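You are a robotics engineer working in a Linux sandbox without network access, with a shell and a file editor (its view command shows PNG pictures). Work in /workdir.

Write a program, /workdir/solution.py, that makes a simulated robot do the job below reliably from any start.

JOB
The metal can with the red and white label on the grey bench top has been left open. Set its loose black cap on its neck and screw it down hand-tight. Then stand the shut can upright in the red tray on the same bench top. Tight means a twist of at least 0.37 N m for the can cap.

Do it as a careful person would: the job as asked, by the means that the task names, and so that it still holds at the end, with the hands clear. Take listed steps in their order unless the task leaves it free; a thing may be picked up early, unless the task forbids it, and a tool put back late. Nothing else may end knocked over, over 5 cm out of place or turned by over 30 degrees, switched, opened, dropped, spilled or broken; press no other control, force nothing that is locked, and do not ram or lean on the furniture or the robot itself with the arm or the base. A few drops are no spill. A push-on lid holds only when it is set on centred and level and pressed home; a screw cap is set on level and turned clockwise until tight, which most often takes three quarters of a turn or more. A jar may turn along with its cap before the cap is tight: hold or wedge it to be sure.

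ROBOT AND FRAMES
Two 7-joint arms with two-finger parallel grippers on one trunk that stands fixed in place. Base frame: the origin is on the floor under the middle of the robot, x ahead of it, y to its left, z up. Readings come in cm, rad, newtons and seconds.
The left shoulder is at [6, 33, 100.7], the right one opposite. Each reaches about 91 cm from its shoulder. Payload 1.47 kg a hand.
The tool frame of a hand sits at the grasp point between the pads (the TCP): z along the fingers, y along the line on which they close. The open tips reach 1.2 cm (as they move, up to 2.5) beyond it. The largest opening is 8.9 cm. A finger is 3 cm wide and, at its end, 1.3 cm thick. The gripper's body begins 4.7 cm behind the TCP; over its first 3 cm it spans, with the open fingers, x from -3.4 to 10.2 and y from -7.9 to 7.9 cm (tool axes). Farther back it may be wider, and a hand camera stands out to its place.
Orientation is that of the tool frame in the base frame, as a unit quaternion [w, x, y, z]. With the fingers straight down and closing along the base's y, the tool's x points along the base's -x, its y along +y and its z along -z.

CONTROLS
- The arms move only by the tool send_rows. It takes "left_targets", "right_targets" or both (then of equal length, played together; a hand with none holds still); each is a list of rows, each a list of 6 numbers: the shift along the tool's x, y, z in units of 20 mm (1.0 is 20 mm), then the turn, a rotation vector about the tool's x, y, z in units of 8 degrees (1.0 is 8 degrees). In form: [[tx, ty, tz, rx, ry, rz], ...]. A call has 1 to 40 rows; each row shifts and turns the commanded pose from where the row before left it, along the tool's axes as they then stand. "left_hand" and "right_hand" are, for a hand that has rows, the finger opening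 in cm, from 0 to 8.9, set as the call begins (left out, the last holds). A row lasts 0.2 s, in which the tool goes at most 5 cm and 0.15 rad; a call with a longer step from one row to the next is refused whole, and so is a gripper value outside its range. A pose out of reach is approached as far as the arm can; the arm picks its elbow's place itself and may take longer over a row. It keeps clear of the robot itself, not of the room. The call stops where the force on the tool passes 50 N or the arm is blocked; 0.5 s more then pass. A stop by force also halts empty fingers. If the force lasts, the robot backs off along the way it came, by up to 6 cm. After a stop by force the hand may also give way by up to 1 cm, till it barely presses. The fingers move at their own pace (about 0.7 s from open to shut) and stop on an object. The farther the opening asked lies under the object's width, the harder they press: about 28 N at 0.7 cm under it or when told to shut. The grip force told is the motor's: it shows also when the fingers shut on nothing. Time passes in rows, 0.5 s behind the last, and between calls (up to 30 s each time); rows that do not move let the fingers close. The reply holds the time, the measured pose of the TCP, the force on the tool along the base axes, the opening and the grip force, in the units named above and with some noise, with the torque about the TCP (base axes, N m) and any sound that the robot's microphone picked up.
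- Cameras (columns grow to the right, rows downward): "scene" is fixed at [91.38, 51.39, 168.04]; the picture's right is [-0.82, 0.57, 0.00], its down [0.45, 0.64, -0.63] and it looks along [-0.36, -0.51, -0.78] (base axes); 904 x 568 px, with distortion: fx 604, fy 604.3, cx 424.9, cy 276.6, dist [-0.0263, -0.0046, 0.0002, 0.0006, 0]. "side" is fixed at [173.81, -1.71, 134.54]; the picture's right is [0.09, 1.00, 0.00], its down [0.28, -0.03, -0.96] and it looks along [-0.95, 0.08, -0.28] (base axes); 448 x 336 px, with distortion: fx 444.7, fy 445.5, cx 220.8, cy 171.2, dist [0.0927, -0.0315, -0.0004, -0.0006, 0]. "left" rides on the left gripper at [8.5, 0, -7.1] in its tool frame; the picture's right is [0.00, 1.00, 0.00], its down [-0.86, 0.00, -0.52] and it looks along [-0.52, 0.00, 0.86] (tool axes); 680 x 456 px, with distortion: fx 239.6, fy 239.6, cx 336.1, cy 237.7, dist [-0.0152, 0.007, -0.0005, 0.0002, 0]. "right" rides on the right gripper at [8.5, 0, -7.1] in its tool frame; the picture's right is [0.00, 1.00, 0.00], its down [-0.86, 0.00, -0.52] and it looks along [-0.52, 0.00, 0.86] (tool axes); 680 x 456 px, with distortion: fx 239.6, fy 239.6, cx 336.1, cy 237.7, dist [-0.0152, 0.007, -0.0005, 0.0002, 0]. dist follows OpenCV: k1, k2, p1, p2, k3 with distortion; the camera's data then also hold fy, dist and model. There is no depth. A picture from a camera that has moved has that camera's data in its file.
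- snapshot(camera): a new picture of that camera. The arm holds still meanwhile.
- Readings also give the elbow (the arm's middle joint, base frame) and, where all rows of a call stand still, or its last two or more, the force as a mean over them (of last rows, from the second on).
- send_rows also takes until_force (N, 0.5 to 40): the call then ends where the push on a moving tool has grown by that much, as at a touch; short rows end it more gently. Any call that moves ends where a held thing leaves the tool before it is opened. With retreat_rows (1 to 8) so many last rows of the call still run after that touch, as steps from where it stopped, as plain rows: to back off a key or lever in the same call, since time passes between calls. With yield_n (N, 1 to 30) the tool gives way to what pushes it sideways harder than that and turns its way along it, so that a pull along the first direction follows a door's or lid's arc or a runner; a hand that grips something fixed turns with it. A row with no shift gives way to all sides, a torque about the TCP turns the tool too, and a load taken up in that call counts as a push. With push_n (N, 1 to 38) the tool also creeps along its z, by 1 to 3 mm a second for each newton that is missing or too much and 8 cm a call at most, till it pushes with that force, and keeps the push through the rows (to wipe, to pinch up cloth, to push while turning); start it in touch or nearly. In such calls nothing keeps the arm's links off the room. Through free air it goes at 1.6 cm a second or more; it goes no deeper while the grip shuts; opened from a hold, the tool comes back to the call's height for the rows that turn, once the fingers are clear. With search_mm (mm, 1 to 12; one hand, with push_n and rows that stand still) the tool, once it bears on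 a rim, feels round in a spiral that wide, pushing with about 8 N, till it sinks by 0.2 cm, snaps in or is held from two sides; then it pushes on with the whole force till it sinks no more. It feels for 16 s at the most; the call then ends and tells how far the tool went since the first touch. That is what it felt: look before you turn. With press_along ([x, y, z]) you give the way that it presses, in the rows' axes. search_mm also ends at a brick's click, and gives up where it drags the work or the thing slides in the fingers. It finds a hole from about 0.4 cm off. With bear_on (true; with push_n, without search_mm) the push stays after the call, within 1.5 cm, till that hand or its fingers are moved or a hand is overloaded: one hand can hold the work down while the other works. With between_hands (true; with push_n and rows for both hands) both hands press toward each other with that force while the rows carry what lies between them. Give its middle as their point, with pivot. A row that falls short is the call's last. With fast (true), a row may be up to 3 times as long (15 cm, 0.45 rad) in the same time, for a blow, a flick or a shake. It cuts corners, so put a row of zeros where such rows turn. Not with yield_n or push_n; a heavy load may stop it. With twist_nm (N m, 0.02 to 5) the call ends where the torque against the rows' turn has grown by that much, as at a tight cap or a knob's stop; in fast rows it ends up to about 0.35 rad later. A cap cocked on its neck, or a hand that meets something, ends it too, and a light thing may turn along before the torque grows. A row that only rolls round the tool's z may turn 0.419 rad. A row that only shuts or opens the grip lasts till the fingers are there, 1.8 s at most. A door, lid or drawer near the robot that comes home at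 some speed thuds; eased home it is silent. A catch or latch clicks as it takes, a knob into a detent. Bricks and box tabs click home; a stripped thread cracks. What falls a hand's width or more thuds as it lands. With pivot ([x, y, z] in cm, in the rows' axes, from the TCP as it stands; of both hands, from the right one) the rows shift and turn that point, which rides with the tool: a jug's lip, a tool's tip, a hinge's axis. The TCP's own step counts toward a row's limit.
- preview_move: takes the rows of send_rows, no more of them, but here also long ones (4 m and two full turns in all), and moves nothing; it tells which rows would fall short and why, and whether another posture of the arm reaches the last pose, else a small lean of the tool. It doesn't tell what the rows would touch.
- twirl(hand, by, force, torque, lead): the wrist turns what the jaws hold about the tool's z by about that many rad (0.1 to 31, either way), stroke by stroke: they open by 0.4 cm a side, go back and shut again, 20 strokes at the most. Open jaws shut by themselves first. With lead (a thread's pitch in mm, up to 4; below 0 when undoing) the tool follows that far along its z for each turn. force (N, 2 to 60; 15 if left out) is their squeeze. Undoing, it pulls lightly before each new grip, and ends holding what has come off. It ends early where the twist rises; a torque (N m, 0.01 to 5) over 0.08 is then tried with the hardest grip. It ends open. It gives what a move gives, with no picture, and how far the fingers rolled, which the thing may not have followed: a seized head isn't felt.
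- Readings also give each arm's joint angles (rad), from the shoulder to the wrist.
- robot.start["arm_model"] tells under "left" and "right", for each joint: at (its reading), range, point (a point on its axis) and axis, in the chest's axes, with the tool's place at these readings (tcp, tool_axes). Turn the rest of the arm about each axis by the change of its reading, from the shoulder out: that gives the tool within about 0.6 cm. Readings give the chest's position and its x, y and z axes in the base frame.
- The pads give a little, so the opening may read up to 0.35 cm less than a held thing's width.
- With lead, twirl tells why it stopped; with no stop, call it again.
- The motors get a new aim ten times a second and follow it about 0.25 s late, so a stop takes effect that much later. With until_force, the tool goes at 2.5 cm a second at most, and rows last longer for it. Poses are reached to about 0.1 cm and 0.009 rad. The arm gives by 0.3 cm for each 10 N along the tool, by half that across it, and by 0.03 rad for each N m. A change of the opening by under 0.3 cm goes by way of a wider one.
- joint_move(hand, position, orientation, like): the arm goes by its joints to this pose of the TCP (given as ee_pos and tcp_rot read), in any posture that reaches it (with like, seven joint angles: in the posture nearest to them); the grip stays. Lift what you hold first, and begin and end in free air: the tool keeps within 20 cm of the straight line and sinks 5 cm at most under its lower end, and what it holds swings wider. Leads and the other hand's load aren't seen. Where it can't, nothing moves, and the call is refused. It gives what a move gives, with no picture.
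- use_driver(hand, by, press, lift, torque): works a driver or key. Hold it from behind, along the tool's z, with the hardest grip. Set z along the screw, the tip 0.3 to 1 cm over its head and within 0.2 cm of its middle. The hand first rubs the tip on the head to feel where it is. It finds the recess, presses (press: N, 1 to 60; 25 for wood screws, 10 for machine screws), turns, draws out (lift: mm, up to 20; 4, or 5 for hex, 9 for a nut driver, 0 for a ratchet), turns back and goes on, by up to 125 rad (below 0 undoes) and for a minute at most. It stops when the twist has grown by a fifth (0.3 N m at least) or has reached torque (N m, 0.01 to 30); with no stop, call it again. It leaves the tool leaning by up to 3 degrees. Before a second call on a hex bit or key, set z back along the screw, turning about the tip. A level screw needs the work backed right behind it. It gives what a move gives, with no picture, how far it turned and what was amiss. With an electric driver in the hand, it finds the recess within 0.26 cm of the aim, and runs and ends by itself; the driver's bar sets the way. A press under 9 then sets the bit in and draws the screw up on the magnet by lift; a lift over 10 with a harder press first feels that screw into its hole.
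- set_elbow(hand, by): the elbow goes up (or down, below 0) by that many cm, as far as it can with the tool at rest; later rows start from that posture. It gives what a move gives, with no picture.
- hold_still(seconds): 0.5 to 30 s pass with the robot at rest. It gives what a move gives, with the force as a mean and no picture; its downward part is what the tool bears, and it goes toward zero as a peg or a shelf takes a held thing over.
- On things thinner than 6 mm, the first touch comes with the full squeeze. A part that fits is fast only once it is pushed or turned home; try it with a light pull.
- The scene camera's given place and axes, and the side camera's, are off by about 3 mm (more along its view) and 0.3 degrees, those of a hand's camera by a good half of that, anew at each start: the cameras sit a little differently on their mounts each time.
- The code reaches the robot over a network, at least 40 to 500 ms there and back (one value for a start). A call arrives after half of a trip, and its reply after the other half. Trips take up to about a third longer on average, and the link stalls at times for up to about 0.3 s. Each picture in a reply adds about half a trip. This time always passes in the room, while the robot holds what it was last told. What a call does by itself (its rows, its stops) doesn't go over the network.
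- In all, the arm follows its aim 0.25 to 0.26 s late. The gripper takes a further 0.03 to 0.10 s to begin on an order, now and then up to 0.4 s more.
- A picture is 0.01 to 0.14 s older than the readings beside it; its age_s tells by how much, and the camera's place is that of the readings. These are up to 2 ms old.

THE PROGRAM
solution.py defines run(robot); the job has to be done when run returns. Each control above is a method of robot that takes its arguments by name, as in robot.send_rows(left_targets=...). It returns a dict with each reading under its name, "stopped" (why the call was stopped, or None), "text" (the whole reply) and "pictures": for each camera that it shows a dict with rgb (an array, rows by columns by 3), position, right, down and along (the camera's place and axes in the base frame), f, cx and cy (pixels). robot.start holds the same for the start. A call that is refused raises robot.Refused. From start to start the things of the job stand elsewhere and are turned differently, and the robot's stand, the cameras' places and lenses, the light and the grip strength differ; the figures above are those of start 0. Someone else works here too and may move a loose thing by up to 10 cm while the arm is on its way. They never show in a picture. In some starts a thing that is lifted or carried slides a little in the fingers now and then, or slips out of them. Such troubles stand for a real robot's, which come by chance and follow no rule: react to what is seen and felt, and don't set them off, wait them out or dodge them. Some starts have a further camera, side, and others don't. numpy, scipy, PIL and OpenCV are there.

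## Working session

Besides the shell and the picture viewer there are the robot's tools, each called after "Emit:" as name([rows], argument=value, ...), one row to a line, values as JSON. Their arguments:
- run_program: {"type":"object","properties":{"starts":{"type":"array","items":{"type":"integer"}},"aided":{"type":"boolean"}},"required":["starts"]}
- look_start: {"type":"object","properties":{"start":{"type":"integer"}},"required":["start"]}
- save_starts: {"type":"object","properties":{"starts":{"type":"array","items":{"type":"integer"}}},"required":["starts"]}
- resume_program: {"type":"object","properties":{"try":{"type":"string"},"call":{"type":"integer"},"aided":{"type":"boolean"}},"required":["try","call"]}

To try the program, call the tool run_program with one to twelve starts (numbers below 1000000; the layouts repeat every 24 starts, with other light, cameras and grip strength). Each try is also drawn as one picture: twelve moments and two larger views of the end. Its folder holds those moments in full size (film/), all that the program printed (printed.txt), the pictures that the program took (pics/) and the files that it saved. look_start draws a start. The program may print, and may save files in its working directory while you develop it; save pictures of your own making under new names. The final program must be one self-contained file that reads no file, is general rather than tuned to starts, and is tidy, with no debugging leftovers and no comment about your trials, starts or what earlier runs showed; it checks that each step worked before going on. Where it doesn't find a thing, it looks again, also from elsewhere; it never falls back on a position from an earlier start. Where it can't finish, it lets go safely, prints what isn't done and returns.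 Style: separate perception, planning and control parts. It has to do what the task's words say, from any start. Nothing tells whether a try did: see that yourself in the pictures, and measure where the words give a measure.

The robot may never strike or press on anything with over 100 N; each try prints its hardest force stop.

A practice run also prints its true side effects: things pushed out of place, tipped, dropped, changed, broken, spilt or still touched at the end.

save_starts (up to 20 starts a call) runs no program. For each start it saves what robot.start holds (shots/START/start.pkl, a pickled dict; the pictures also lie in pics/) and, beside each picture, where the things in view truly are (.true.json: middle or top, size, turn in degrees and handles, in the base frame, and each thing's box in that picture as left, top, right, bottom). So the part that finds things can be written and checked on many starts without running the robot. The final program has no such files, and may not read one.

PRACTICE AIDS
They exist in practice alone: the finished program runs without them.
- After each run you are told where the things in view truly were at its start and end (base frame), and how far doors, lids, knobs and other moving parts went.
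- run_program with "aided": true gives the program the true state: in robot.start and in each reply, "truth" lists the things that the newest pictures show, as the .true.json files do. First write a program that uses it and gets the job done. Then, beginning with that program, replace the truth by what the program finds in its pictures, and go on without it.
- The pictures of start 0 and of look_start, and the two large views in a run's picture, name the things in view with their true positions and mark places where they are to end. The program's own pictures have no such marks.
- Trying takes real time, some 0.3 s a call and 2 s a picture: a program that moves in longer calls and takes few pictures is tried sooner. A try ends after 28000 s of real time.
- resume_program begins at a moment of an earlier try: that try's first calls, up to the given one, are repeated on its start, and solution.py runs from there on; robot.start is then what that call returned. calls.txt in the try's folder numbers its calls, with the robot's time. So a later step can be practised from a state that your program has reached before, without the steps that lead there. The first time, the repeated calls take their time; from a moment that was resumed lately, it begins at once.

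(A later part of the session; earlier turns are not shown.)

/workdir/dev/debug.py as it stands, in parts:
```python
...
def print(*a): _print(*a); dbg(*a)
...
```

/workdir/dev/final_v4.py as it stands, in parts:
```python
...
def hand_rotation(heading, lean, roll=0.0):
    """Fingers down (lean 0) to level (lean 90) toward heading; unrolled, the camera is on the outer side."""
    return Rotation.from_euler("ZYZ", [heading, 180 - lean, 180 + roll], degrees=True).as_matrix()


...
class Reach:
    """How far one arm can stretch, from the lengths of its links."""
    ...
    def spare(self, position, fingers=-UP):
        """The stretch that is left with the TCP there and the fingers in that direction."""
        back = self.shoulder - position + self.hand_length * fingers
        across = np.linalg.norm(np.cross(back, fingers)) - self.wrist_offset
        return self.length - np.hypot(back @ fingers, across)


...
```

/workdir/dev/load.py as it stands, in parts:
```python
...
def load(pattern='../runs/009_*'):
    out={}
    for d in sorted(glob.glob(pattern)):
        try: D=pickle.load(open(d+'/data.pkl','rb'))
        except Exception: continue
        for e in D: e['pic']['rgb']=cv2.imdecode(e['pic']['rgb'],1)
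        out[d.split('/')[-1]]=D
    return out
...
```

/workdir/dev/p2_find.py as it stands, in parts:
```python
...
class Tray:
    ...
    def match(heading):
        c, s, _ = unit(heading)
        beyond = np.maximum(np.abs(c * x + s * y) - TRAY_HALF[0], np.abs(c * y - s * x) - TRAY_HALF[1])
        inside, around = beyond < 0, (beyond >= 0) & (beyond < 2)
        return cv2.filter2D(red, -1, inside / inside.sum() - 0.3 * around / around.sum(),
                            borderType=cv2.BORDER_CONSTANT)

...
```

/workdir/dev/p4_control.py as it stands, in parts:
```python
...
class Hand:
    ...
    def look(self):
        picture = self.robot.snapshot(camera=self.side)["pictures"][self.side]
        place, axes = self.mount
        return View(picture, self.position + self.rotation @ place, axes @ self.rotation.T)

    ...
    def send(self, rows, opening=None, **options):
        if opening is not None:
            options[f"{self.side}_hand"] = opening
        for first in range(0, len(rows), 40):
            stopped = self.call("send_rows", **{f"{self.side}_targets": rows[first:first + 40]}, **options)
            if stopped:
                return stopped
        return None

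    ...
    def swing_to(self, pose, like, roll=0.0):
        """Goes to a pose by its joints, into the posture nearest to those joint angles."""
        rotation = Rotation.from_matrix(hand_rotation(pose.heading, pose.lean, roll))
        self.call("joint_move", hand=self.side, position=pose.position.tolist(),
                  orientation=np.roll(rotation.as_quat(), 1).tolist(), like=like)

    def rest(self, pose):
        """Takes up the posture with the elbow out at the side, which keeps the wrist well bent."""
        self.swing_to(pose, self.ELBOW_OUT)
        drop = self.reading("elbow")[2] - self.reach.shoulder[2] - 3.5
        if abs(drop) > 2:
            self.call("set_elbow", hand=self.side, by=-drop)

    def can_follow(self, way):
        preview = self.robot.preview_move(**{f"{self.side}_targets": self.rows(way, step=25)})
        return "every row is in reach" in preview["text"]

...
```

Emit:
run_program(starts=[464,465,466,467,468,469,470,471,472,473,474,475])

```text
start 464: the program ran to its end; ended at 309 s after 150 calls; force stops 0; side effects: none; picture: runs/056_start464/film.png
truly, at the start (base frame, cm): empty cement can middle [79.3, -1.1, 88.4], turned 147.0 degrees; red parts tray middle [73.3, 27.8, 84.2], turned 116.0 degrees
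truly, at the end (base frame, cm): empty cement can middle [73.4, 28.0, 88.8], turned 143.0 degrees; red parts tray middle [73.3, 27.8, 84.2], turned 116.0 degrees; can cap middle [73.4, 28.0, 96.8], turned 1.0 degrees
truly, parts that move: left out button slides from 0 (shut) to 4 (open) mm: -0 at the start, -0 to -0 on the way, -0 at the end; enabling button slides from 0 (shut) to 4 (open) mm: -0 at the start, -0 to -0 on the way, -0 at the end; mode switch turns from 0 (shut) to 60 (open) degrees: 0 at the start, 0 to 0 on the way, 0 at the end
The cap is tightened to 0.65 N m.
Done: the can is shut tight and stands in the tray.

start 465: the program ran to its end; ended at 295 s after 139 calls; force stops 0; side effects: none; picture: runs/056_start465/film.png
truly, at the start (base frame, cm): empty cement can middle [82.6, -13.9, 88.4], turned 92.0 degrees; red parts tray middle [73.5, 30.3, 84.2], turned -21.0 degrees
truly, at the end (base frame, cm): empty cement can middle [73.4, 30.3, 88.8], turned 90.0 degrees; red parts tray middle [73.5, 30.3, 84.2], turned -21.0 degrees; can cap middle [73.4, 30.3, 96.8], turned 5.0 degrees
truly, parts that move: left out button slides from 0 (shut) to 4 (open) mm: -0 at the start, -0 to -0 on the way, -0 at the end; enabling button slides from 0 (shut) to 4 (open) mm: -0 at the start, -0 to -0 on the way, -0 at the end; mode switch turns from 0 (shut) to 60 (open) degrees: 0 at the start, 0 to 0 on the way, 0 at the end
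The cap is tightened to 0.68 N m.
Done: the can is shut tight and stands in the tray.

start 466: the program ran to its end; ended at 323 s after 165 calls; force stops 0; side effects: none; picture: runs/056_start466/film.png
truly, at the start (base frame, cm): empty cement can middle [73.4, -10.2, 88.4], turned -84.0 degrees; red parts tray middle [70.0, 6.5, 84.2], turned 8.0 degrees
truly, at the end (base frame, cm): empty cement can middle [70.4, 6.8, 88.8], turned -73.0 degrees; red parts tray middle [70.0, 6.5, 84.2], turned 8.0 degrees; can cap middle [70.4, 6.8, 96.8], turned 17.0 degrees
truly, parts that move: left in button slides from 0 (shut) to 4 (open) mm: -0 at the start, -0 to -0 on the way, -0 at the end; left out button slides from 0 (shut) to 4 (open) mm: -0 at the start, -0 to -0 on the way, -0 at the end; right out button slides from 0 (shut) to 4 (open) mm: -0 at the start, -0 to -0 on the way, -0 at the end; right in button slides from 0 (shut) to 4 (open) mm: -0 at the start, -0 to -0 on the way, -0 at the end
The cap is tightened to 0.61 N m.
Setback: what the right hand held has slipped
Done: the can is shut tight and stands in the tray.

start 467: the program ran to its end; ended at 316 s after 161 calls; force stops 0; side effects: none; picture: runs/056_start467/film.png
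truly, at the start (base frame, cm): empty cement can middle [70.3, -10.2, 88.4], turned 180.0 degrees; red parts tray middle [70.4, 23.0, 84.2], turned 70.0 degrees
truly, at the end (base frame, cm): empty cement can middle [70.3, 23.2, 88.8], turned 170.0 degrees; red parts tray middle [70.4, 23.0, 84.2], turned 70.0 degrees; can cap middle [70.3, 23.2, 96.8], turned -4.0 degrees
truly, parts that move: left out button slides from 0 (shut) to 4 (open) mm: -0 at the start, -0 to -0 on the way, -0 at the end; enabling button slides from 0 (shut) to 4 (open) mm: -0 at the start, -0 to -0 on the way, -0 at the end; mode switch turns from 0 (shut) to 60 (open) degrees: 0 at the start, 0 to 0 on the way, 0 at the end
The cap is tightened to 0.63 N m.
Done: the can is shut tight and stands in the tray.

start 468: the program ran to its end; ended at 321 s after 152 calls; force stops 0; side effects: none; picture: runs/056_start468/film.png
truly, at the start (base frame, cm): empty cement can middle [83.6, -0.6, 88.4], turned 136.0 degrees; red parts tray middle [71.0, 47.4, 84.2], turned -54.0 degrees
truly, at the end (base frame, cm): empty cement can middle [71.1, 47.3, 88.8], turned 132.0 degrees; red parts tray middle [71.0, 47.4, 84.2], turned -54.0 degrees; can cap middle [71.1, 47.3, 96.8], turned 4.0 degrees
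truly, parts that move: left out button slides from 0 (shut) to 4 (open) mm: -0 at the start, -0 to -0 on the way, -0 at the end; enabling button slides from 0 (shut) to 4 (open) mm: -0 at the start, -0 to -0 on the way, -0 at the end; mode switch turns from 0 (shut) to 60 (open) degrees: 0 at the start, 0 to 0 on the way, 0 at the end
The cap is tightened to 0.61 N m.
Done: the can is shut tight and stands in the tray.

start 469: the program ran to its end; ended at 340 s after 141 calls; force stops 0; side effects: none; picture: runs/056_start469/film.png
truly, at the start (base frame, cm): empty cement can middle [66.8, 3.0, 88.4], turned 38.0 degrees; red parts tray middle [72.8, 29.7, 84.2], turned 80.0 degrees
truly, at the end (base frame, cm): empty cement can middle [72.8, 29.5, 88.8], turned 46.0 degrees; red parts tray middle [72.8, 29.7, 84.2], turned 80.0 degrees; can cap middle [72.8, 29.5, 96.8], turned 11.0 degrees
truly, parts that move: left out button slides from 0 (shut) to 4 (open) mm: -0 at the start, -0 to -0 on the way, -0 at the end; enabling button slides from 0 (shut) to 4 (open) mm: -0 at the start, -0 to -0 on the way, -0 at the end; mode switch turns from 0 (shut) to 60 (open) degrees: 0 at the start, 0 to 0 on the way, 0 at the end
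The cap is tightened to 0.66 N m.
Done: the can is shut tight and stands in the tray.

start 470: the program ran to its end; ended at 321 s after 143 calls; force stops 0; side effects: none; picture: runs/056_start470/film.png
truly, at the start (base frame, cm): empty cement can middle [79.8, 9.1, 88.4], turned 152.0 degrees; red parts tray middle [67.0, 30.9, 84.2], turned -78.0 degrees; can cap middle [67.0, -15.0, 80.8], turned -90.0 degrees
truly, at the end (base frame, cm): empty cement can middle [66.9, 31.0, 88.8], turned 149.0 degrees; red parts tray middle [67.0, 30.9, 84.2], turned -78.0 degrees; can cap middle [66.9, 31.0, 96.8], turned 4.0 degrees
truly, parts that move: left out button slides from 0 (shut) to 4 (open) mm: -0 at the start, -0 to -0 on the way, -0 at the end; enabling button slides from 0 (shut) to 4 (open) mm: -0 at the start, -0 to -0 on the way, -0 at the end; mode switch turns from 0 (shut) to 60 (open) degrees: 0 at the start, 0 to 0 on the way, 0 at the end
The cap is tightened to 0.64 N m.
Done: the can is shut tight and stands in the tray.

start 471: the program ran to its end; ended at 327 s after 151 calls; force stops 0; side effects: none; picture: runs/056_start471/film.png
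truly, at the start (base frame, cm): empty cement can middle [81.8, -9.2, 88.4], turned 41.0 degrees; red parts tray middle [71.6, 40.3, 84.2], turned 15.0 degrees
truly, at the end (base frame, cm): empty cement can middle [71.4, 40.7, 88.8], turned 51.0 degrees; red parts tray middle [71.6, 40.3, 84.2], turned 15.0 degrees; can cap middle [71.4, 40.7, 96.8], turned 15.0 degrees
truly, parts that move: left out button slides from 0 (shut) to 4 (open) mm: -0 at the start, -0 to -0 on the way, -0 at the end; enabling button slides from 0 (shut) to 4 (open) mm: -0 at the start, -0 to -0 on the way, -0 at the end; mode switch turns from 0 (shut) to 60 (open) degrees: 0 at the start, 0 to 0 on the way, 0 at the end
The cap is tightened to 0.66 N m.
Done: the can is shut tight and stands in the tray.

start 472: the program ran to its end; ended at 304 s after 143 calls; force stops 0; side effects: none; picture: runs/056_start472/film.png
truly, at the start (base frame, cm): empty cement can middle [76.7, -3.3, 88.4], turned 129.0 degrees; red parts tray middle [74.3, 34.0, 84.2], turned 67.0 degrees
truly, at the end (base frame, cm): empty cement can middle [74.1, 33.7, 88.8], turned 123.0 degrees; red parts tray middle [74.3, 34.0, 84.2], turned 67.0 degrees; can cap middle [74.1, 33.7, 96.8], turned 1.0 degrees
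truly, parts that move: left out button slides from 0 (shut) to 4 (open) mm: -0 at the start, -0 to -0 on the way, -0 at the end; enabling button slides from 0 (shut) to 4 (open) mm: -0 at the start, -0 to -0 on the way, -0 at the end; mode switch turns from 0 (shut) to 60 (open) degrees: 0 at the start, 0 to 0 on the way, 0 at the end
The cap is tightened to 0.68 N m.
Done: the can is shut tight and stands in the tray.

start 473: the program ran to its end; ended at 322 s after 169 calls; force stops 0; side effects: none; picture: runs/056_start473/film.png
truly, at the start (base frame, cm): empty cement can middle [78.4, -8.7, 88.4], turned -73.0 degrees; red parts tray middle [72.4, 19.6, 84.2], turned -90.0 degrees; can cap middle [67.0, -20.0, 80.8], turned -90.0 degrees
truly, at the end (base frame, cm): empty cement can middle [72.6, 19.5, 88.8], turned -72.0 degrees; red parts tray middle [72.4, 19.6, 84.2], turned -90.0 degrees; can cap middle [72.6, 19.5, 96.8], turned 17.0 degrees
truly, parts that move: left out button slides from 0 (shut) to 4 (open) mm: -0 at the start, -0 to -0 on the way, -0 at the end; enabling button slides from 0 (shut) to 4 (open) mm: -0 at the start, -0 to -0 on the way, -0 at the end
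The cap is tightened to 0.63 N m.
Done: the can is shut tight and stands in the tray.

start 474: the program ran to its end; ended at 290 s after 139 calls; force stops 0; side effects: none; picture: runs/056_start474/film.png
truly, at the start (base frame, cm): empty cement can middle [77.5, -6.4, 88.4], turned -7.0 degrees; red parts tray middle [70.8, 30.5, 84.2], turned 23.0 degrees
truly, at the end (base frame, cm): empty cement can middle [70.8, 30.5, 88.8], turned -6.0 degrees; red parts tray middle [70.8, 30.5, 84.2], turned 23.0 degrees; can cap middle [70.8, 30.5, 96.8], turned 6.0 degrees
truly, parts that move: left out button slides from 0 (shut) to 4 (open) mm: -0 at the start, -0 to -0 on the way, -0 at the end; enabling button slides from 0 (shut) to 4 (open) mm: -0 at the start, -0 to -0 on the way, -0 at the end; mode switch turns from 0 (shut) to 60 (open) degrees: 0 at the start, 0 to 0 on the way, 0 at the end
The cap is tightened to 0.68 N m.
Done: the can is shut tight and stands in the tray.

start 475: the program ran to its end; ended at 442 s after 172 calls; force stops 0; side effects: stock tipped; stock was dropped, not set down; picture: runs/056_start475/film.png
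truly, at the start (base frame, cm): empty cement can middle [73.2, -9.8, 88.4], turned -109.0 degrees; red parts tray middle [74.0, 10.7, 84.2], turned -151.0 degrees
truly, at the end (base frame, cm): empty cement can middle [72.5, -18.4, 84.0], turned -142.0 degrees; red parts tray middle [74.0, 10.7, 84.2], turned -151.0 degrees
truly, parts that move: left out button slides from 0 (shut) to 4 (open) mm: -0 at the start, -0 to -0 on the way, -0 at the end
The cap is tightened to 0.68 N m.
Setback: what the right hand held has slipped
Setback: could not find the can, its cap or the tray
Setback: could not find the can, its cap or the tray
Setback: could not find the can, its cap or the tray
Not done: the can is shut tight, but it does not stand in the tray.
```

View /workdir/runs/056_start475/film.png

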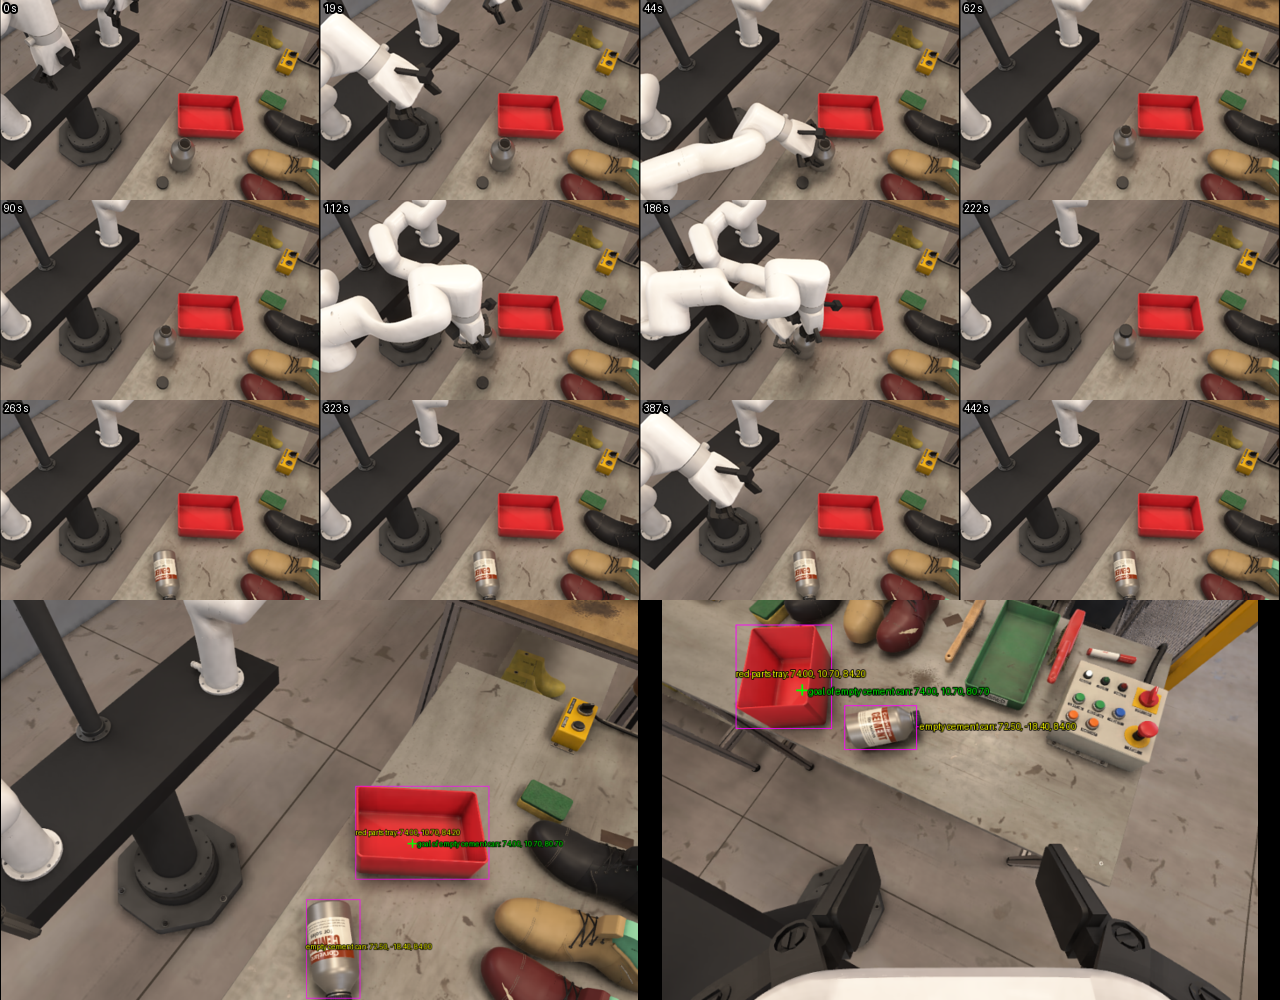

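```bash
cd /workdir/runs/056_start475; ls pics | grep png | tr '\n' ' '; echo; ls film; awk '{printf "%s:%s:%s ", $1,$2,$4} END {print ""}' calls.txt | sed 's/send_rows/r/g; s/joint_move/J/g; s/set_elbow/e/g; s/snapshot/S/g; s/preview_move/p/g' | fold -w 200
```

```text
000_left.png 000_right.png 000_scene.png 000_side.png 010_right.png 011_left.png 017_right.png 020_right.png 043_right.png 044_left.png 048_right.png 049_left.png 056_left.png 058_left.png 068_right.png 070_right.png 073_right.png 079_right.png 084_right.png 097_right.png 114_right.png 115_left.png 121_right.png 123_right.png 140_right.png 141_left.png 145_right.png 146_left.png 149_right.png 150_left.png 154_right.png 155_left.png 163_right.png 164_left.png 167_right.png 168_left.png 172_right.png 173_left.png 176_right.png 177_left.png 186_right.png 187_left.png 190_right.png 191_left.png 195_right.png 196_left.png 199_right.png 200_left.png 
00_0s.png
01_19s.png
02_44s.png
03_62s.png
04_90s.png
05_112s.png
06_186s.png
07_222s.png
08_263s.png
09_323s.png
10_387s.png
11_442s.png
1:5.1:J 2:6.7:e 3:11.3:J 4:12.9:e 5:15.8:r 6:18.4:r 7:18.8:S 8:19.3:S 9:31.8:r 10:33.7:r 11:34.0:p 12:35.4:r 13:35.7:S 14:37.6:r 15:37.9:S 16:39.4:r 17:40.5:r 18:44.1:r 19:45.9:r 20:46.9:r 21:48.9:r 2
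2:50.8:r 23:52.4:r 24:54.5:r 25:56.1:r 26:59.8:r 27:61.4:J 28:63.0:e 29:64.7:J 30:66.3:e 31:69.1:r 32:71.8:r 33:72.1:S 34:72.7:S 35:77.7:r 36:80.0:r 37:80.3:S 38:80.9:S 39:89.9:r 40:93.9:J 41:94.2:p 4
2:95.8:r 43:96.2:S 44:98.5:r 45:98.8:S 46:100.3:r 47:104.2:r 48:106.0:r 49:109.3:r 50:109.6:p 51:111.5:r 52:112.5:r 53:112.8:S 54:116.8:r 55:117.1:S 56:119.8:r 57:120.1:S 58:123.3:r 59:125.0:r 60:126.
0:r 61:128.1:r 62:128.4:S 63:131.6:r 64:133.9:r 65:151.4:r 66:151.7:S 67:154.6:r 68:158.1:r 69:159.3:r 70:185.5:twirl 71:187.1:r 72:189.0:r 73:190.6:r 74:192.3:r 75:193.9:r 76:195.5:r 77:195.8:S 78:19
7.7:r 79:199.8:r 80:200.8:r 81:204.8:r 82:205.9:J 83:207.6:e 84:209.3:r 85:211.3:r 86:213.3:r 87:218.2:r 88:222.0:J 89:223.7:e 90:226.5:r 91:229.1:r 92:229.4:S 93:229.9:S 94:235.1:r 95:236.8:r 96:237.
1:p 97:238.5:r 98:238.8:S 99:240.8:r 100:241.1:S 101:242.4:r 102:246.0:r 103:248.0:r 104:250.6:r 105:252.7:r 106:254.7:r 107:255.8:r 108:259.2:r 109:261.0:J 110:262.6:e 111:264.4:J 112:266.1:e 113:269
.6:r 114:272.3:r 115:272.6:S 116:273.1:S 117:278.3:r 118:280.6:r 119:280.9:S 120:281.5:S 121:289.5:r 122:291.7:r 123:292.0:S 124:292.6:S 125:303.2:r 126:306.4:r 127:306.7:S 128:307.3:S 129:317.7:J 130
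:319.3:e 131:322.4:J 132:324.0:e 133:326.8:r 134:329.5:r 135:329.8:S 136:330.3:S 137:334.9:r 138:337.1:r 139:337.4:S 140:338.0:S 141:346.8:r 142:348.8:r 143:349.1:S 144:349.7:S 145:361.4:r 146:364.4:r
 147:364.8:S 148:365.3:S 149:377.5:J 150:379.1:e 151:382.2:J 152:383.9:e 153:386.7:r 154:389.3:r 155:389.7:S 156:390.2:S 157:395.1:r 158:397.3:r 159:397.6:S 160:398.2:S 161:406.1:r 162:408.3:r 163:408
.6:S 164:409.1:S 165:420.5:r 166:423.5:r 167:423.8:S 168:424.4:S 169:435.5:J 170:437.1:e 171:440.2:J 172:441.8:e 
```

```bash
cd /workdir/dev; cat > ../solution.py <<'EOF'
import numpy as np
def show(r):
    print({k[6:]: r[k] for k in r if k.startswith('right_') and 'joint' not in k and 'elbow' not in k}, r.get('t'), r.get('stopped'))
    for t in r.get('truth', []):
        if 'can' in t['name']: print('   ', t['name'], t['centre'], t.get('tilt'))
def run(robot):
    show(robot.start)
    robot.snapshot(camera='right')
    show(robot.hold_still(seconds=0.5))
EOF
```

```text
(no output)
```

Emit:
resume_program(try="056_start475", call=103, aided=true)

```text
start 475: the program ran to its end; ended at 248 s after 2 calls; force stops 0; side effects: stock is still touched; picture: runs/057_start475/film.png
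truly, at the start (base frame, cm): empty cement can middle [73.2, -9.8, 88.4], turned -109.0 degrees; red parts tray middle [74.0, 10.7, 84.2], turned -151.0 degrees
truly, at the end (base frame, cm): empty cement can middle [65.7, -9.1, 88.4], turned -115.0 degrees; red parts tray middle [74.0, 10.7, 84.2], turned -151.0 degrees; can cap middle [65.7, -9.1, 96.4], turned -3.0 degrees
truly, parts that move: left out button slides from 0 (shut) to 4 (open) mm: -0 at the start, -0 to -0 on the way, -0 at the end
{'ee_pos': [65.43, -9.32, 90.3], 'tcp_rot': [-0.134, 0.85, 0.251, 0.444], 'wrist_force': [-0.2, 0.0, -0.2], 'mean force': [-0.1, 0.23, 0.11], 'torque': [-0.01, 0.01, 0.0], 'width': 7.92, 'grip_force': 28.0} 245.7 None
    empty cement can [65.7, -9.1, 88.4] 0
    can cap [65.7, -9.1, 96.4] 0
{'ee_pos': [65.43, -9.32, 90.3], 'tcp_rot': [-0.134, 0.85, 0.251, 0.444], 'wrist_force': [0.1, -0.1, 0.5], 'mean force': [-0.36, -0.13, -0.19], 'torque': [-0.03, 0.01, 0.01], 'width': 7.92, 'grip_force': 27.3} 247.5 None
    empty cement can [65.7, -9.1, 88.4] 0
    can cap [65.7, -9.1, 96.4] 0
```

Emit:
resume_program(try="056_start475", call=104, aided=true)

```text
start 475: the program ran to its end; ended at 250 s after 2 calls; force stops 0; side effects: none; picture: runs/058_start475/film.png
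truly, at the start (base frame, cm): empty cement can middle [73.2, -9.8, 88.4], turned -109.0 degrees; red parts tray middle [74.0, 10.7, 84.2], turned -151.0 degrees
truly, at the end (base frame, cm): empty cement can middle [66.1, -10.0, 88.4], turned -110.0 degrees; red parts tray middle [74.0, 10.7, 84.2], turned -151.0 degrees; can cap middle [66.1, -10.0, 96.4], turned 2.0 degrees
{'ee_pos': [65.19, -9.47, 102.26], 'tcp_rot': [-0.129, 0.85, 0.253, 0.443], 'wrist_force': [-0.1, -0.4, -0.8], 'torque': [0.0, 0.0, -0.01], 'width': 0.0, 'grip_force': 23.3} 247.6 stopped in row 5 (right hand): the held thing left the tool; the commanded pose is now the measured one
    empty cement can [66.1, -10.0, 88.4] 0
    can cap [66.1, -10.0, 96.4] 0
{'ee_pos': [65.2, -9.49, 102.25], 'tcp_rot': [-0.129, 0.85, 0.252, 0.443], 'wrist_force': [-0.1, -0.2, -0.2], 'mean force': [0.13, 0.13, 0.06], 'torque': [0.01, 0.0, 0.02], 'width': 0.0, 'grip_force': 22.3} 249.5 None
    empty cement can [66.1, -10.0, 88.4] 0
    can cap [66.1, -10.0, 96.4] 0
```

```bash
cd /workdir; cp dev/final_v4.py solution.py; cat dev/slips.py; cat dev/slides.py
```

```text
import re,glob,sys,numpy as np
for d in sorted(glob.glob('/workdir/runs/'+sys.argv[1])):
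    try: L=open(d+'/log.txt').read().split('\n')
    except: continue
    step='';out=[];held={}
    for i,l in enumerate(L):
        if l.startswith('== '): 
            if l[3:] in('move_can','take_cap','survey','screw_cap','move_cap'): step=l[3:]
            continue
        m=re.match(r"  #(\d+) \[(\d+)\] (\w) send_ (\d+) (\{.*?\})? ?p=\[(.*?)\].* w=([\d.]+) ",l)
        if not m: continue
        n,t,h,rows,opt,p,w=m.groups(); p=np.array(p.split(),float); w=float(w); opt=opt or ''
        if "hand': 0.0" in opt and step in('move_can','take_cap'): held[h]=(p,w,int(t),step); continue
        if h in held:
            p0,w0,t0,s=held[h]
            if "_hand'" in opt:
                if s=='move_can':
                    dz=p[2]-p0[2]; 
                    if dz>0.75 or w<0: out.append(f'can slide {dz:.1f} (#{n})')
                del held[h]
            elif w<w0-0.6:
                out.append(f"{s} w {w0}->{w} at #{n} {int(t)-t0}s moved {np.round(p-p0,1)} of {rows} rows {re.findall('row [0-9]+',l)}"); del held[h]
    if out: print(d.split('/')[-1],*out,sep='\n     ')
import re,glob,sys,numpy as np
# per can carry: hand rise vs. true can rise, call by call (aided runs)
for d in sorted(glob.glob('/workdir/runs/'+sys.argv[1])):
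    try: L=open(d+'/log.txt').read().split('\n')
    except: continue
    if not any('TRUE' in l for l in L): continue
    step='';held=None;canz=None;ev=[];out=[]
    recs=[]
    for l in L:
        if l.startswith('== ') and l[3:] in('move_can','take_cap','survey','screw_cap','move_cap','move_tray'): step=l[3:]
        m=re.match(r"\s+TRUE ment can \[(.*?)\] (\S+)",l)
        if m:
            c=np.array(m.group(1).split(','),float); 
            if recs: recs[-1]['can']=c; recs[-1]['tilt']=m.group(2)
            canz=c; continue
        m=re.match(r"  #(\d+) \[(\d+)\] (\w) send_ (\d+) (\{.*?\})? ?p=\[(.*?)\].* w=([\d.-]+) ",l)
        if m:
            n,t,h,rows,opt,p,w=m.groups()
            recs.append(dict(n=int(n),step=step,h=h,opt=opt or '',p=np.array(p.split(),float),w=float(w),can=canz,tilt='',rows=rows,row=re.findall('row [0-9]+',l)))
    i=0
    while i<len(recs):
        r=recs[i]
        if r['step']=='move_can' and "hand': 0.0" in r['opt'] and r['can'] is not None:
            seq=[];bad=False
            for s in recs[i+1:]:
                if "_hand'" in s['opt'] or s['h']!=r['h']: break
                slide=(s['p'][2]-r['p'][2])-(s['can'][2]-r['can'][2])
                bad|= slide>0.8 or s['w']<r['w']-0.6
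                seq.append(f"[up {s['p'][2]-r['p'][2]:.1f} side {np.hypot(*(s['p']-r['p'])[:2]):.0f} slide {slide:.1f} w {s['w']:.1f} {s['tilt']} {''.join(s['row'])}]")
            if bad: print(d.split('/')[-1],r['n'],*seq)
        i+=1
```

```bash
cd /workdir/dev; cat > falls.py <<'EOF'
import re,glob,sys,numpy as np
for d in sorted(glob.glob('/workdir/runs/0[2-5]*')):
    try: L=open(d+'/log.txt').read().split('\n')
    except: continue
    if not any('TRUE' in l for l in L): continue
    step='';can=None;tilt=0;recs=[]
    for l in L:
        if l.startswith('== ') and l[3:] in('move_can','take_cap','survey','screw_cap','move_cap','move_tray'): step=l[3:]
        m=re.match(r"\s+TRUE ment can \[(.*?)\] (\S+)",l)
        if m:
            can=np.array(m.group(1).split(','),float); tilt=m.group(2)
            if recs: recs[-1]['can']=can; recs[-1]['tilt']=tilt
            continue
        m=re.match(r"  #(\d+) \[(\d+)\] (\w) send_ (\d+) (\{.*?\})? ?p=\[(.*?)\].* w=([\d.-]+) (.*)",l)
        if m:
            n,t,h,rows,opt,p,w,rest=m.groups()
            recs.append(dict(n=int(n),step=step,h=h,opt=opt or '',p=np.array(p.split(),float),w=float(w),can=can,tilt=tilt,rows=rows,row=re.findall('row [0-9]+',l),heard=re.findall("heard: [a-z, ]+",l)))
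    for i,r in enumerate(recs):
        if r['step']=='move_can' and "hand': 0.0" in r['opt'] and r['can'] is not None:
            for j,s in enumerate(recs[i+1:]):
                if "_hand'" in s['opt'] or s['h']!=r['h']: break
                if s['w']<r['w']-0.6:
                    e=recs[min(i+j+4,len(recs)-1)]
                    print(d.split('/')[-1],r['n'],f"grip z {r['p'][2]-80:.1f} up {s['p'][2]-r['p'][2]:.1f} side {np.hypot(*(s['p']-r['p'])[:2]):.0f} w {s['w']:.1f} {s['row']}/{s['rows']} moved {np.round(e['can']-r['can'],1)} tilt {e['tilt']} {s['heard']}"); break
EOF
python3 falls.py
```

```text
022_start17 113 grip z 10.2 up 11.1 side 3 w 0.0 ['row 9']/16 moved [-1.3  1.5  0. ] tilt 0 []
022_start17 135 grip z 10.0 up 11.0 side 12 w 0.0 ['row 13']/15 moved [1.6 5.5 0.1] tilt 1 []
022_start19 134 grip z 10.1 up 10.7 side 0 w 0.0 ['row 8']/14 moved [-0.5  0.4  0. ] tilt 0 []
024_start19 121 grip z 10.1 up 11.2 side 0 w 0.0 ['row 8']/14 moved [ 1.6 -2.3  0. ] tilt 0 []
025_start35 119 grip z 10.1 up 11.3 side 2 w 0.0 ['row 8']/16 moved [ 1.1 -0.7  0. ] tilt 0 []
025_start41 121 grip z 10.2 up 11.0 side 20 w 4.1 []/16 moved [-0.4 -0.3  2. ] tilt 1 []
025_start41 172 grip z 10.1 up 11.0 side 20 w 4.1 []/16 moved [-0.1  0.2  2.2] tilt 2 []
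026_start41 156 grip z 10.2 up 10.9 side 0 w 0.0 ['row 5']/5 moved [-0.2  0.3  0. ] tilt 0 []
027_start100 120 grip z 10.2 up 11.1 side 0 w 0.0 ['row 5']/5 moved [-0.2 -0.2  0. ] tilt 0 []
027_start113 119 grip z 10.3 up 10.8 side 20 w 0.0 ['row 9']/9 moved [ 1.6 15.6  0.4] tilt 0 []
029_start124 122 grip z 10.2 up 11.1 side 0 w 0.0 ['row 5']/5 moved [-0.2 -0.1  0. ] tilt 0 []
029_start137 121 grip z 10.1 up 11.0 side 0 w 0.0 ['row 5']/5 moved [ 0.  -0.3  0. ] tilt 0 []
029_start143 92 grip z 10.2 up 10.9 side 0 w 0.0 ['row 5']/5 moved [0.2 1.2 0. ] tilt 0 []
032_start322 119 grip z 10.1 up 11.0 side 0 w 0.0 ['row 5']/5 moved [0.9 0.8 0. ] tilt 0 []
032_start322 142 grip z 10.2 up 11.0 side 4 w 0.0 ['row 4']/9 moved [11.7  3.1 -4.4] tilt 90 ['heard: thud']
033_start109 122 grip z 10.3 up 10.9 side 0 w 0.0 ['row 5']/5 moved [ 0.  -0.3  0. ] tilt 0 []
033_start322 148 grip z 10.1 up 11.2 side 0 w 0.0 ['row 5']/5 moved [ 0.2 -0.2 -0.1] tilt 0 []
035_start339 121 grip z 10.3 up 12.0 side 0 w 0.0 ['row 5']/5 moved [-0.1  0.2  0. ] tilt 0 []
035_start339 144 grip z 10.2 up 12.0 side 0 w 0.0 ['row 5']/5 moved [ 0.2 -0.3  0. ] tilt 0 []
035_start343 120 grip z 10.3 up 12.0 side 0 w 0.0 ['row 5']/5 moved [-0.1  0.   0. ] tilt 0 []
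037_start348 222 grip z 10.3 up 11.8 side 0 w 0.0 ['row 5']/5 moved [0. 0. 0.] tilt 0 []
045_start51 246 grip z 10.3 up 11.9 side 0 w 0.0 ['row 5']/5 moved [-0.4  0.6  0. ] tilt 0 []
045_start55 174 grip z 10.2 up 12.0 side 0 w 0.0 ['row 5']/5 moved [-0.1  0.3  0. ] tilt 0 []
045_start55 198 grip z 10.2 up 12.1 side 0 w 0.0 ['row 5']/5 moved [2.3 0.1 0. ] tilt 0 []
045_start60 232 grip z 10.2 up 12.1 side 0 w 0.0 ['row 5']/5 moved [ 1.8 -0.1 -0.1] tilt 0 []
046_start60 167 grip z 10.1 up 12.0 side 0 w 6.8 []/5 moved [ -1.6 -13.4  -4.4] tilt 90 []
048_start436 17 grip z 10.2 up 1.1 side 23 w 0.0 ['row 16']/16 moved [-17.4   0.7   0. ] tilt 0 []
048_start436 143 grip z 10.3 up 11.9 side 0 w 0.0 ['row 5']/5 moved [0.  1.6 0. ] tilt 0 []
```

```bash
cd /workdir/runs; grep -n -A26 "#167 " 046_start60/log.txt | sed 's/q=\[[^]]*\] ez=[0-9]*//' | cut -c1-200; grep -n -A22 "#142 " 032_start322/log.txt | sed 's/q=\[[^]]*\] ez=[0-9]*//' | cut -c1-200; cd ../dev; cat dl.py; python3 - <<'EOF'
import pickle,numpy as np,sys
sys.path.insert(0,'/workdir/dev')
import final_v4 as S
D=pickle.load(open('/workdir/runs/054_start441/data.pkl','rb'))
r=S.Reach(D['start'],'right'); print(r.shoulder,r.length,r.hand_length,r.wrist_offset)
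for lean in (0,10,20,30):
    for d in np.arange(60,100,.5):
        p=r.shoulder*[1,1,0]+[d,0,84]
        if r.spare(p,S.hand_rotation(0,lean)[:,2])<1: print(lean,d); break
print(D['start']['arm_model']['right']['range'])
EOF
```

```text
277:  #167 [374] l send_ 4 {'left_hand': 0.0} p=[77.31 28.89 90.12] F=[ 0. -0.  2.] Tz=-0.02 w=7.95   
278-  #168 [376] l send_ 5  p=[ 77.24  28.82 102.13] F=[ 0. -0.  1.] Tz=-0.01 w=6.83   
279-        TRUE ment can [76.7, 21.6, 89.8] 36 158.0
280-        TRUE can cap [76.1, 16.9, 96.2] 36 20.0
281-Setback: what the left hand held has slipped
282-== clear_hands
283-  #169 [377] r joint 0  p=[ 50.06 -47.87 117.92] F=[-0.  0. -0.] Tz=-0.05 w=8.89  stopped (left hand): the held thing left the tool; the commanded pose is now the measured  ['heard: thud']
284-        TRUE ment can [76.2, 15.3, 84.0] 90 173.0
285-        TRUE can cap [75.2, 7.4, 84.0] 90 -7.0
286-  #170 [379] l send_ 3 {'left_hand': 6.2} p=[ 77.15  28.84 102.1 ] F=[-0.  0.  1.] Tz=0.01 w=6.24   
287-  #171 [381] l send_ 6  p=[ 70.71  30.39 106.62] F=[ 0.  0. -0.] Tz=0.03 w=6.16   
288-  #172 [382] l send_ 1  p=[ 70.83  30.34 106.65] F=[-1.  1. -0.] Tz=-0.02 w=6.24   
289-  #173 [384] l send_ 10 {'left_hand': 8.9} p=[ 50.06  48.15 117.79] F=[ 0. -1. -0.] Tz=0.01 w=8.87   
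290-  #174 [386] l joint 0  p=[ 50.08  48.01 118.1 ] F=[-1. -0.  0.] Tz=-0.01 w=8.87   
291-  #175 [388] l set_e 0 {'by': np.float64(-14.240000000000009)} p=[ 50.08  48.02 118.07] F=[ 1. -1.  0.] Tz=0.02 w=8.87   
292-== survey
293-  #176 [390] r send_ 10  p=[ 54.01 -20.1  115.96] F=[ 0. -0.  0.] Tz=0.01 w=8.86   
294-  #177 [393] l send_ 9  p=[ 54.12  23.95 116.03] F=[-0. -0. -0.] Tz=0.0 w=8.87   
295-  #178 snap right
296-  #179 snap left
297-      find_tray -> Tray(centre=array([71.13, 47.43, 80.04]), heading=np.float64(125.92522419271921)) (0.3s)
298-      find_thing -> None (0.6s)
299-      find_thing -> None (0.5s)
300-      read_scene -> None (1.4s)
301-  #180 [397] r send_ 6  p=[ 65.98 -32.06 115.99] F=[-1.  1. -0.] Tz=-0.02 w=8.86   
302-  #181 [400] l send_ 7  p=[ 52.    43.81 115.94] F=[ 1.  1. -1.] Tz=0.01 w=8.87   
303-  #182 snap right
238:  #142 [286] r send_ 4 {'right_hand': 0.0} p=[ 63.36 -13.62  90.2 ] F=[-0.  1. -0.] Tz=0.0 w=7.74   
239-  #143 [287] r send_ 5  p=[ 63.55 -13.69 101.28] F=[ 0. -0. -0.] Tz=0.04 w=7.74   
240-        TRUE ment can [64.0, -13.7, 93.7] 2 -73.0
241-        TRUE can cap [63.8, -13.7, 101.7] 2 27.0
242-  #144 [288] r send_ 9  p=[ 64.5   -9.43 101.2 ] F=[-1.  3. -0.] Tz=-0.2 w=0.0  stopped in row 4 (right hand): the held thing left the tool; the commanded pose is now the ['heard: thud']
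243-        TRUE ment can [75.6, -10.3, 84.0] 90 -72.0
244-        TRUE can cap [83.2, -7.8, 84.0] 90 107.0
245-Setback: what the right hand held has slipped
246-== clear_hands
247-  #145 [290] r send_ 3 {'right_hand': 6.2} p=[ 64.6  -9.8 101.3] F=[-1.  1. -0.] Tz=0.0 w=6.25   
248-  #146 [292] r send_ 6  p=[ 59.06 -13.35 105.98] F=[0. 1. 0.] Tz=0.03 w=6.25   
249-  #147 [293] r send_ 1  p=[ 59.1  -13.36 106.01] F=[-0. -1.  1.] Tz=0.0 w=6.25   
250-  #148 [296] r send_ 13 {'right_hand': 8.9} p=[ 49.7  -47.82 118.1 ] F=[ 1. -1.  0.] Tz=-0.04 w=8.89   
251-  #149 [298] r joint 0  p=[ 49.99 -48.01 117.96] F=[ 0. -0. -0.] Tz=0.01 w=8.89   
252-  #150 [299] r set_e 0 {'by': np.float64(-13.879999999999995)} p=[ 49.96 -47.97 118.  ] F=[ 0. -0. -0.] Tz=0.0 w=8.89   
253-  #151 [300] l joint 0  p=[ 50.01  47.96 117.99] F=[0. 1. 0.] Tz=-0.01 w=8.87   
254-  #152 [302] l set_e 0 {'by': np.float64(-13.810000000000002)} p=[ 50.05  48.06 117.94] F=[ 0. -1.  1.] Tz=-0.03 w=8.87   
255-== survey
256-  #153 [304] r send_ 10  p=[ 54.03 -19.99 115.98] F=[0. 0. 0.] Tz=0.02 w=8.89   
257-  #154 [307] l send_ 9  p=[ 54.19  24.04 115.91] F=[-0.  0.  1.] Tz=0.0 w=8.87   
258-  #155 snap right
259-  #156 snap left
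260-      find_tray -> Tray(centre=array([70.  ,  6.57, 79.93]), heading=np.float64(8.066123263560009)) (0.4s)
import pickle,glob,cv2,numpy as np,json,sys
exec(open('/workdir/dev/p0_head.py').read()+open('/workdir/dev/p1_see.py').read()+open('/workdir/dev/p2_find.py').read()+open('/workdir/dev/p3_plan.py').read())
np.set_printoptions(precision=2,suppress=True,linewidth=150)
def Rof(read,h):
    return Rotation.from_quat(np.roll(read[h+'_tcp_rot'],-1)).as_matrix()
class Run:
    def __init__(s,name):
        D=pickle.load(open(glob.glob(f'/workdir/runs/{name}')[0]+'/data.pkl','rb')); s.start=D['start']; s.log={e['n']:e for e in D['log']}
        s.mount={h:camera_mount(s.start['pictures'][h],np.array(s.start[h+'_ee_pos']),Rof(s.start,h)) for h in ('left','right')}
    def view(s,n):
        e=s.log[n]; p=dict(e['pic']); p['rgb']=cv2.imdecode(p['rgb'],1); h=e['cam']
        if h not in s.mount: return View(p)
        R=Rof(e['read'],h); m=s.mount[h]
        return View(p,np.array(e['read'][h+'_ee_pos'])+R@m[0],m[1]@R.T)
    def tcp(s,n): e=s.log[n]; return np.array(e['read'][e['cam']+'_ee_pos'])
    def true(s,n,name):
        for k,t in s.log[n]['truth'].items():
            if name in k: return t
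def draw(view,outlines,box=None,scale=3,reach=3):
    im=cv2.resize(view.rgb[...,::-1],None,fx=scale,fy=scale,interpolation=cv2.INTER_CUBIC)
    for o in outlines:
        px=view.project(o.points); e,_,f=find_edge_points(view,o,reach)
        for a,b,ok in zip(px,e,f):
            cv2.circle(im,tuple(((a+.5)*scale).astype(int)),1,(0,255,0),-1)
            if ok: cv2.circle(im,tuple(((b+.5)*scale).astype(int)),1,(0,0,255),-1)
    if box is not None:
        c=view.project(box[0]); r=box[1]
        im=cv2.getRectSubPix(im,(2*r*scale,2*r*scale),tuple(map(float,(c+.5)*scale)))
    return im
[  5.9934 -33.0012 100.69  ] 64.87214513839082 24.683103 7.603571511435463
0 71.0
10 75.5
20 79.5
30 83.0
[[-3.05433, 3.05433], [-2.02458, 2.05949], [-3.05433, 3.05433], [-0.05236, 3.15905], [-3.05433, 3.05433], [-1.65806, 3.10669], [-3.05433, 3.05433]]
```

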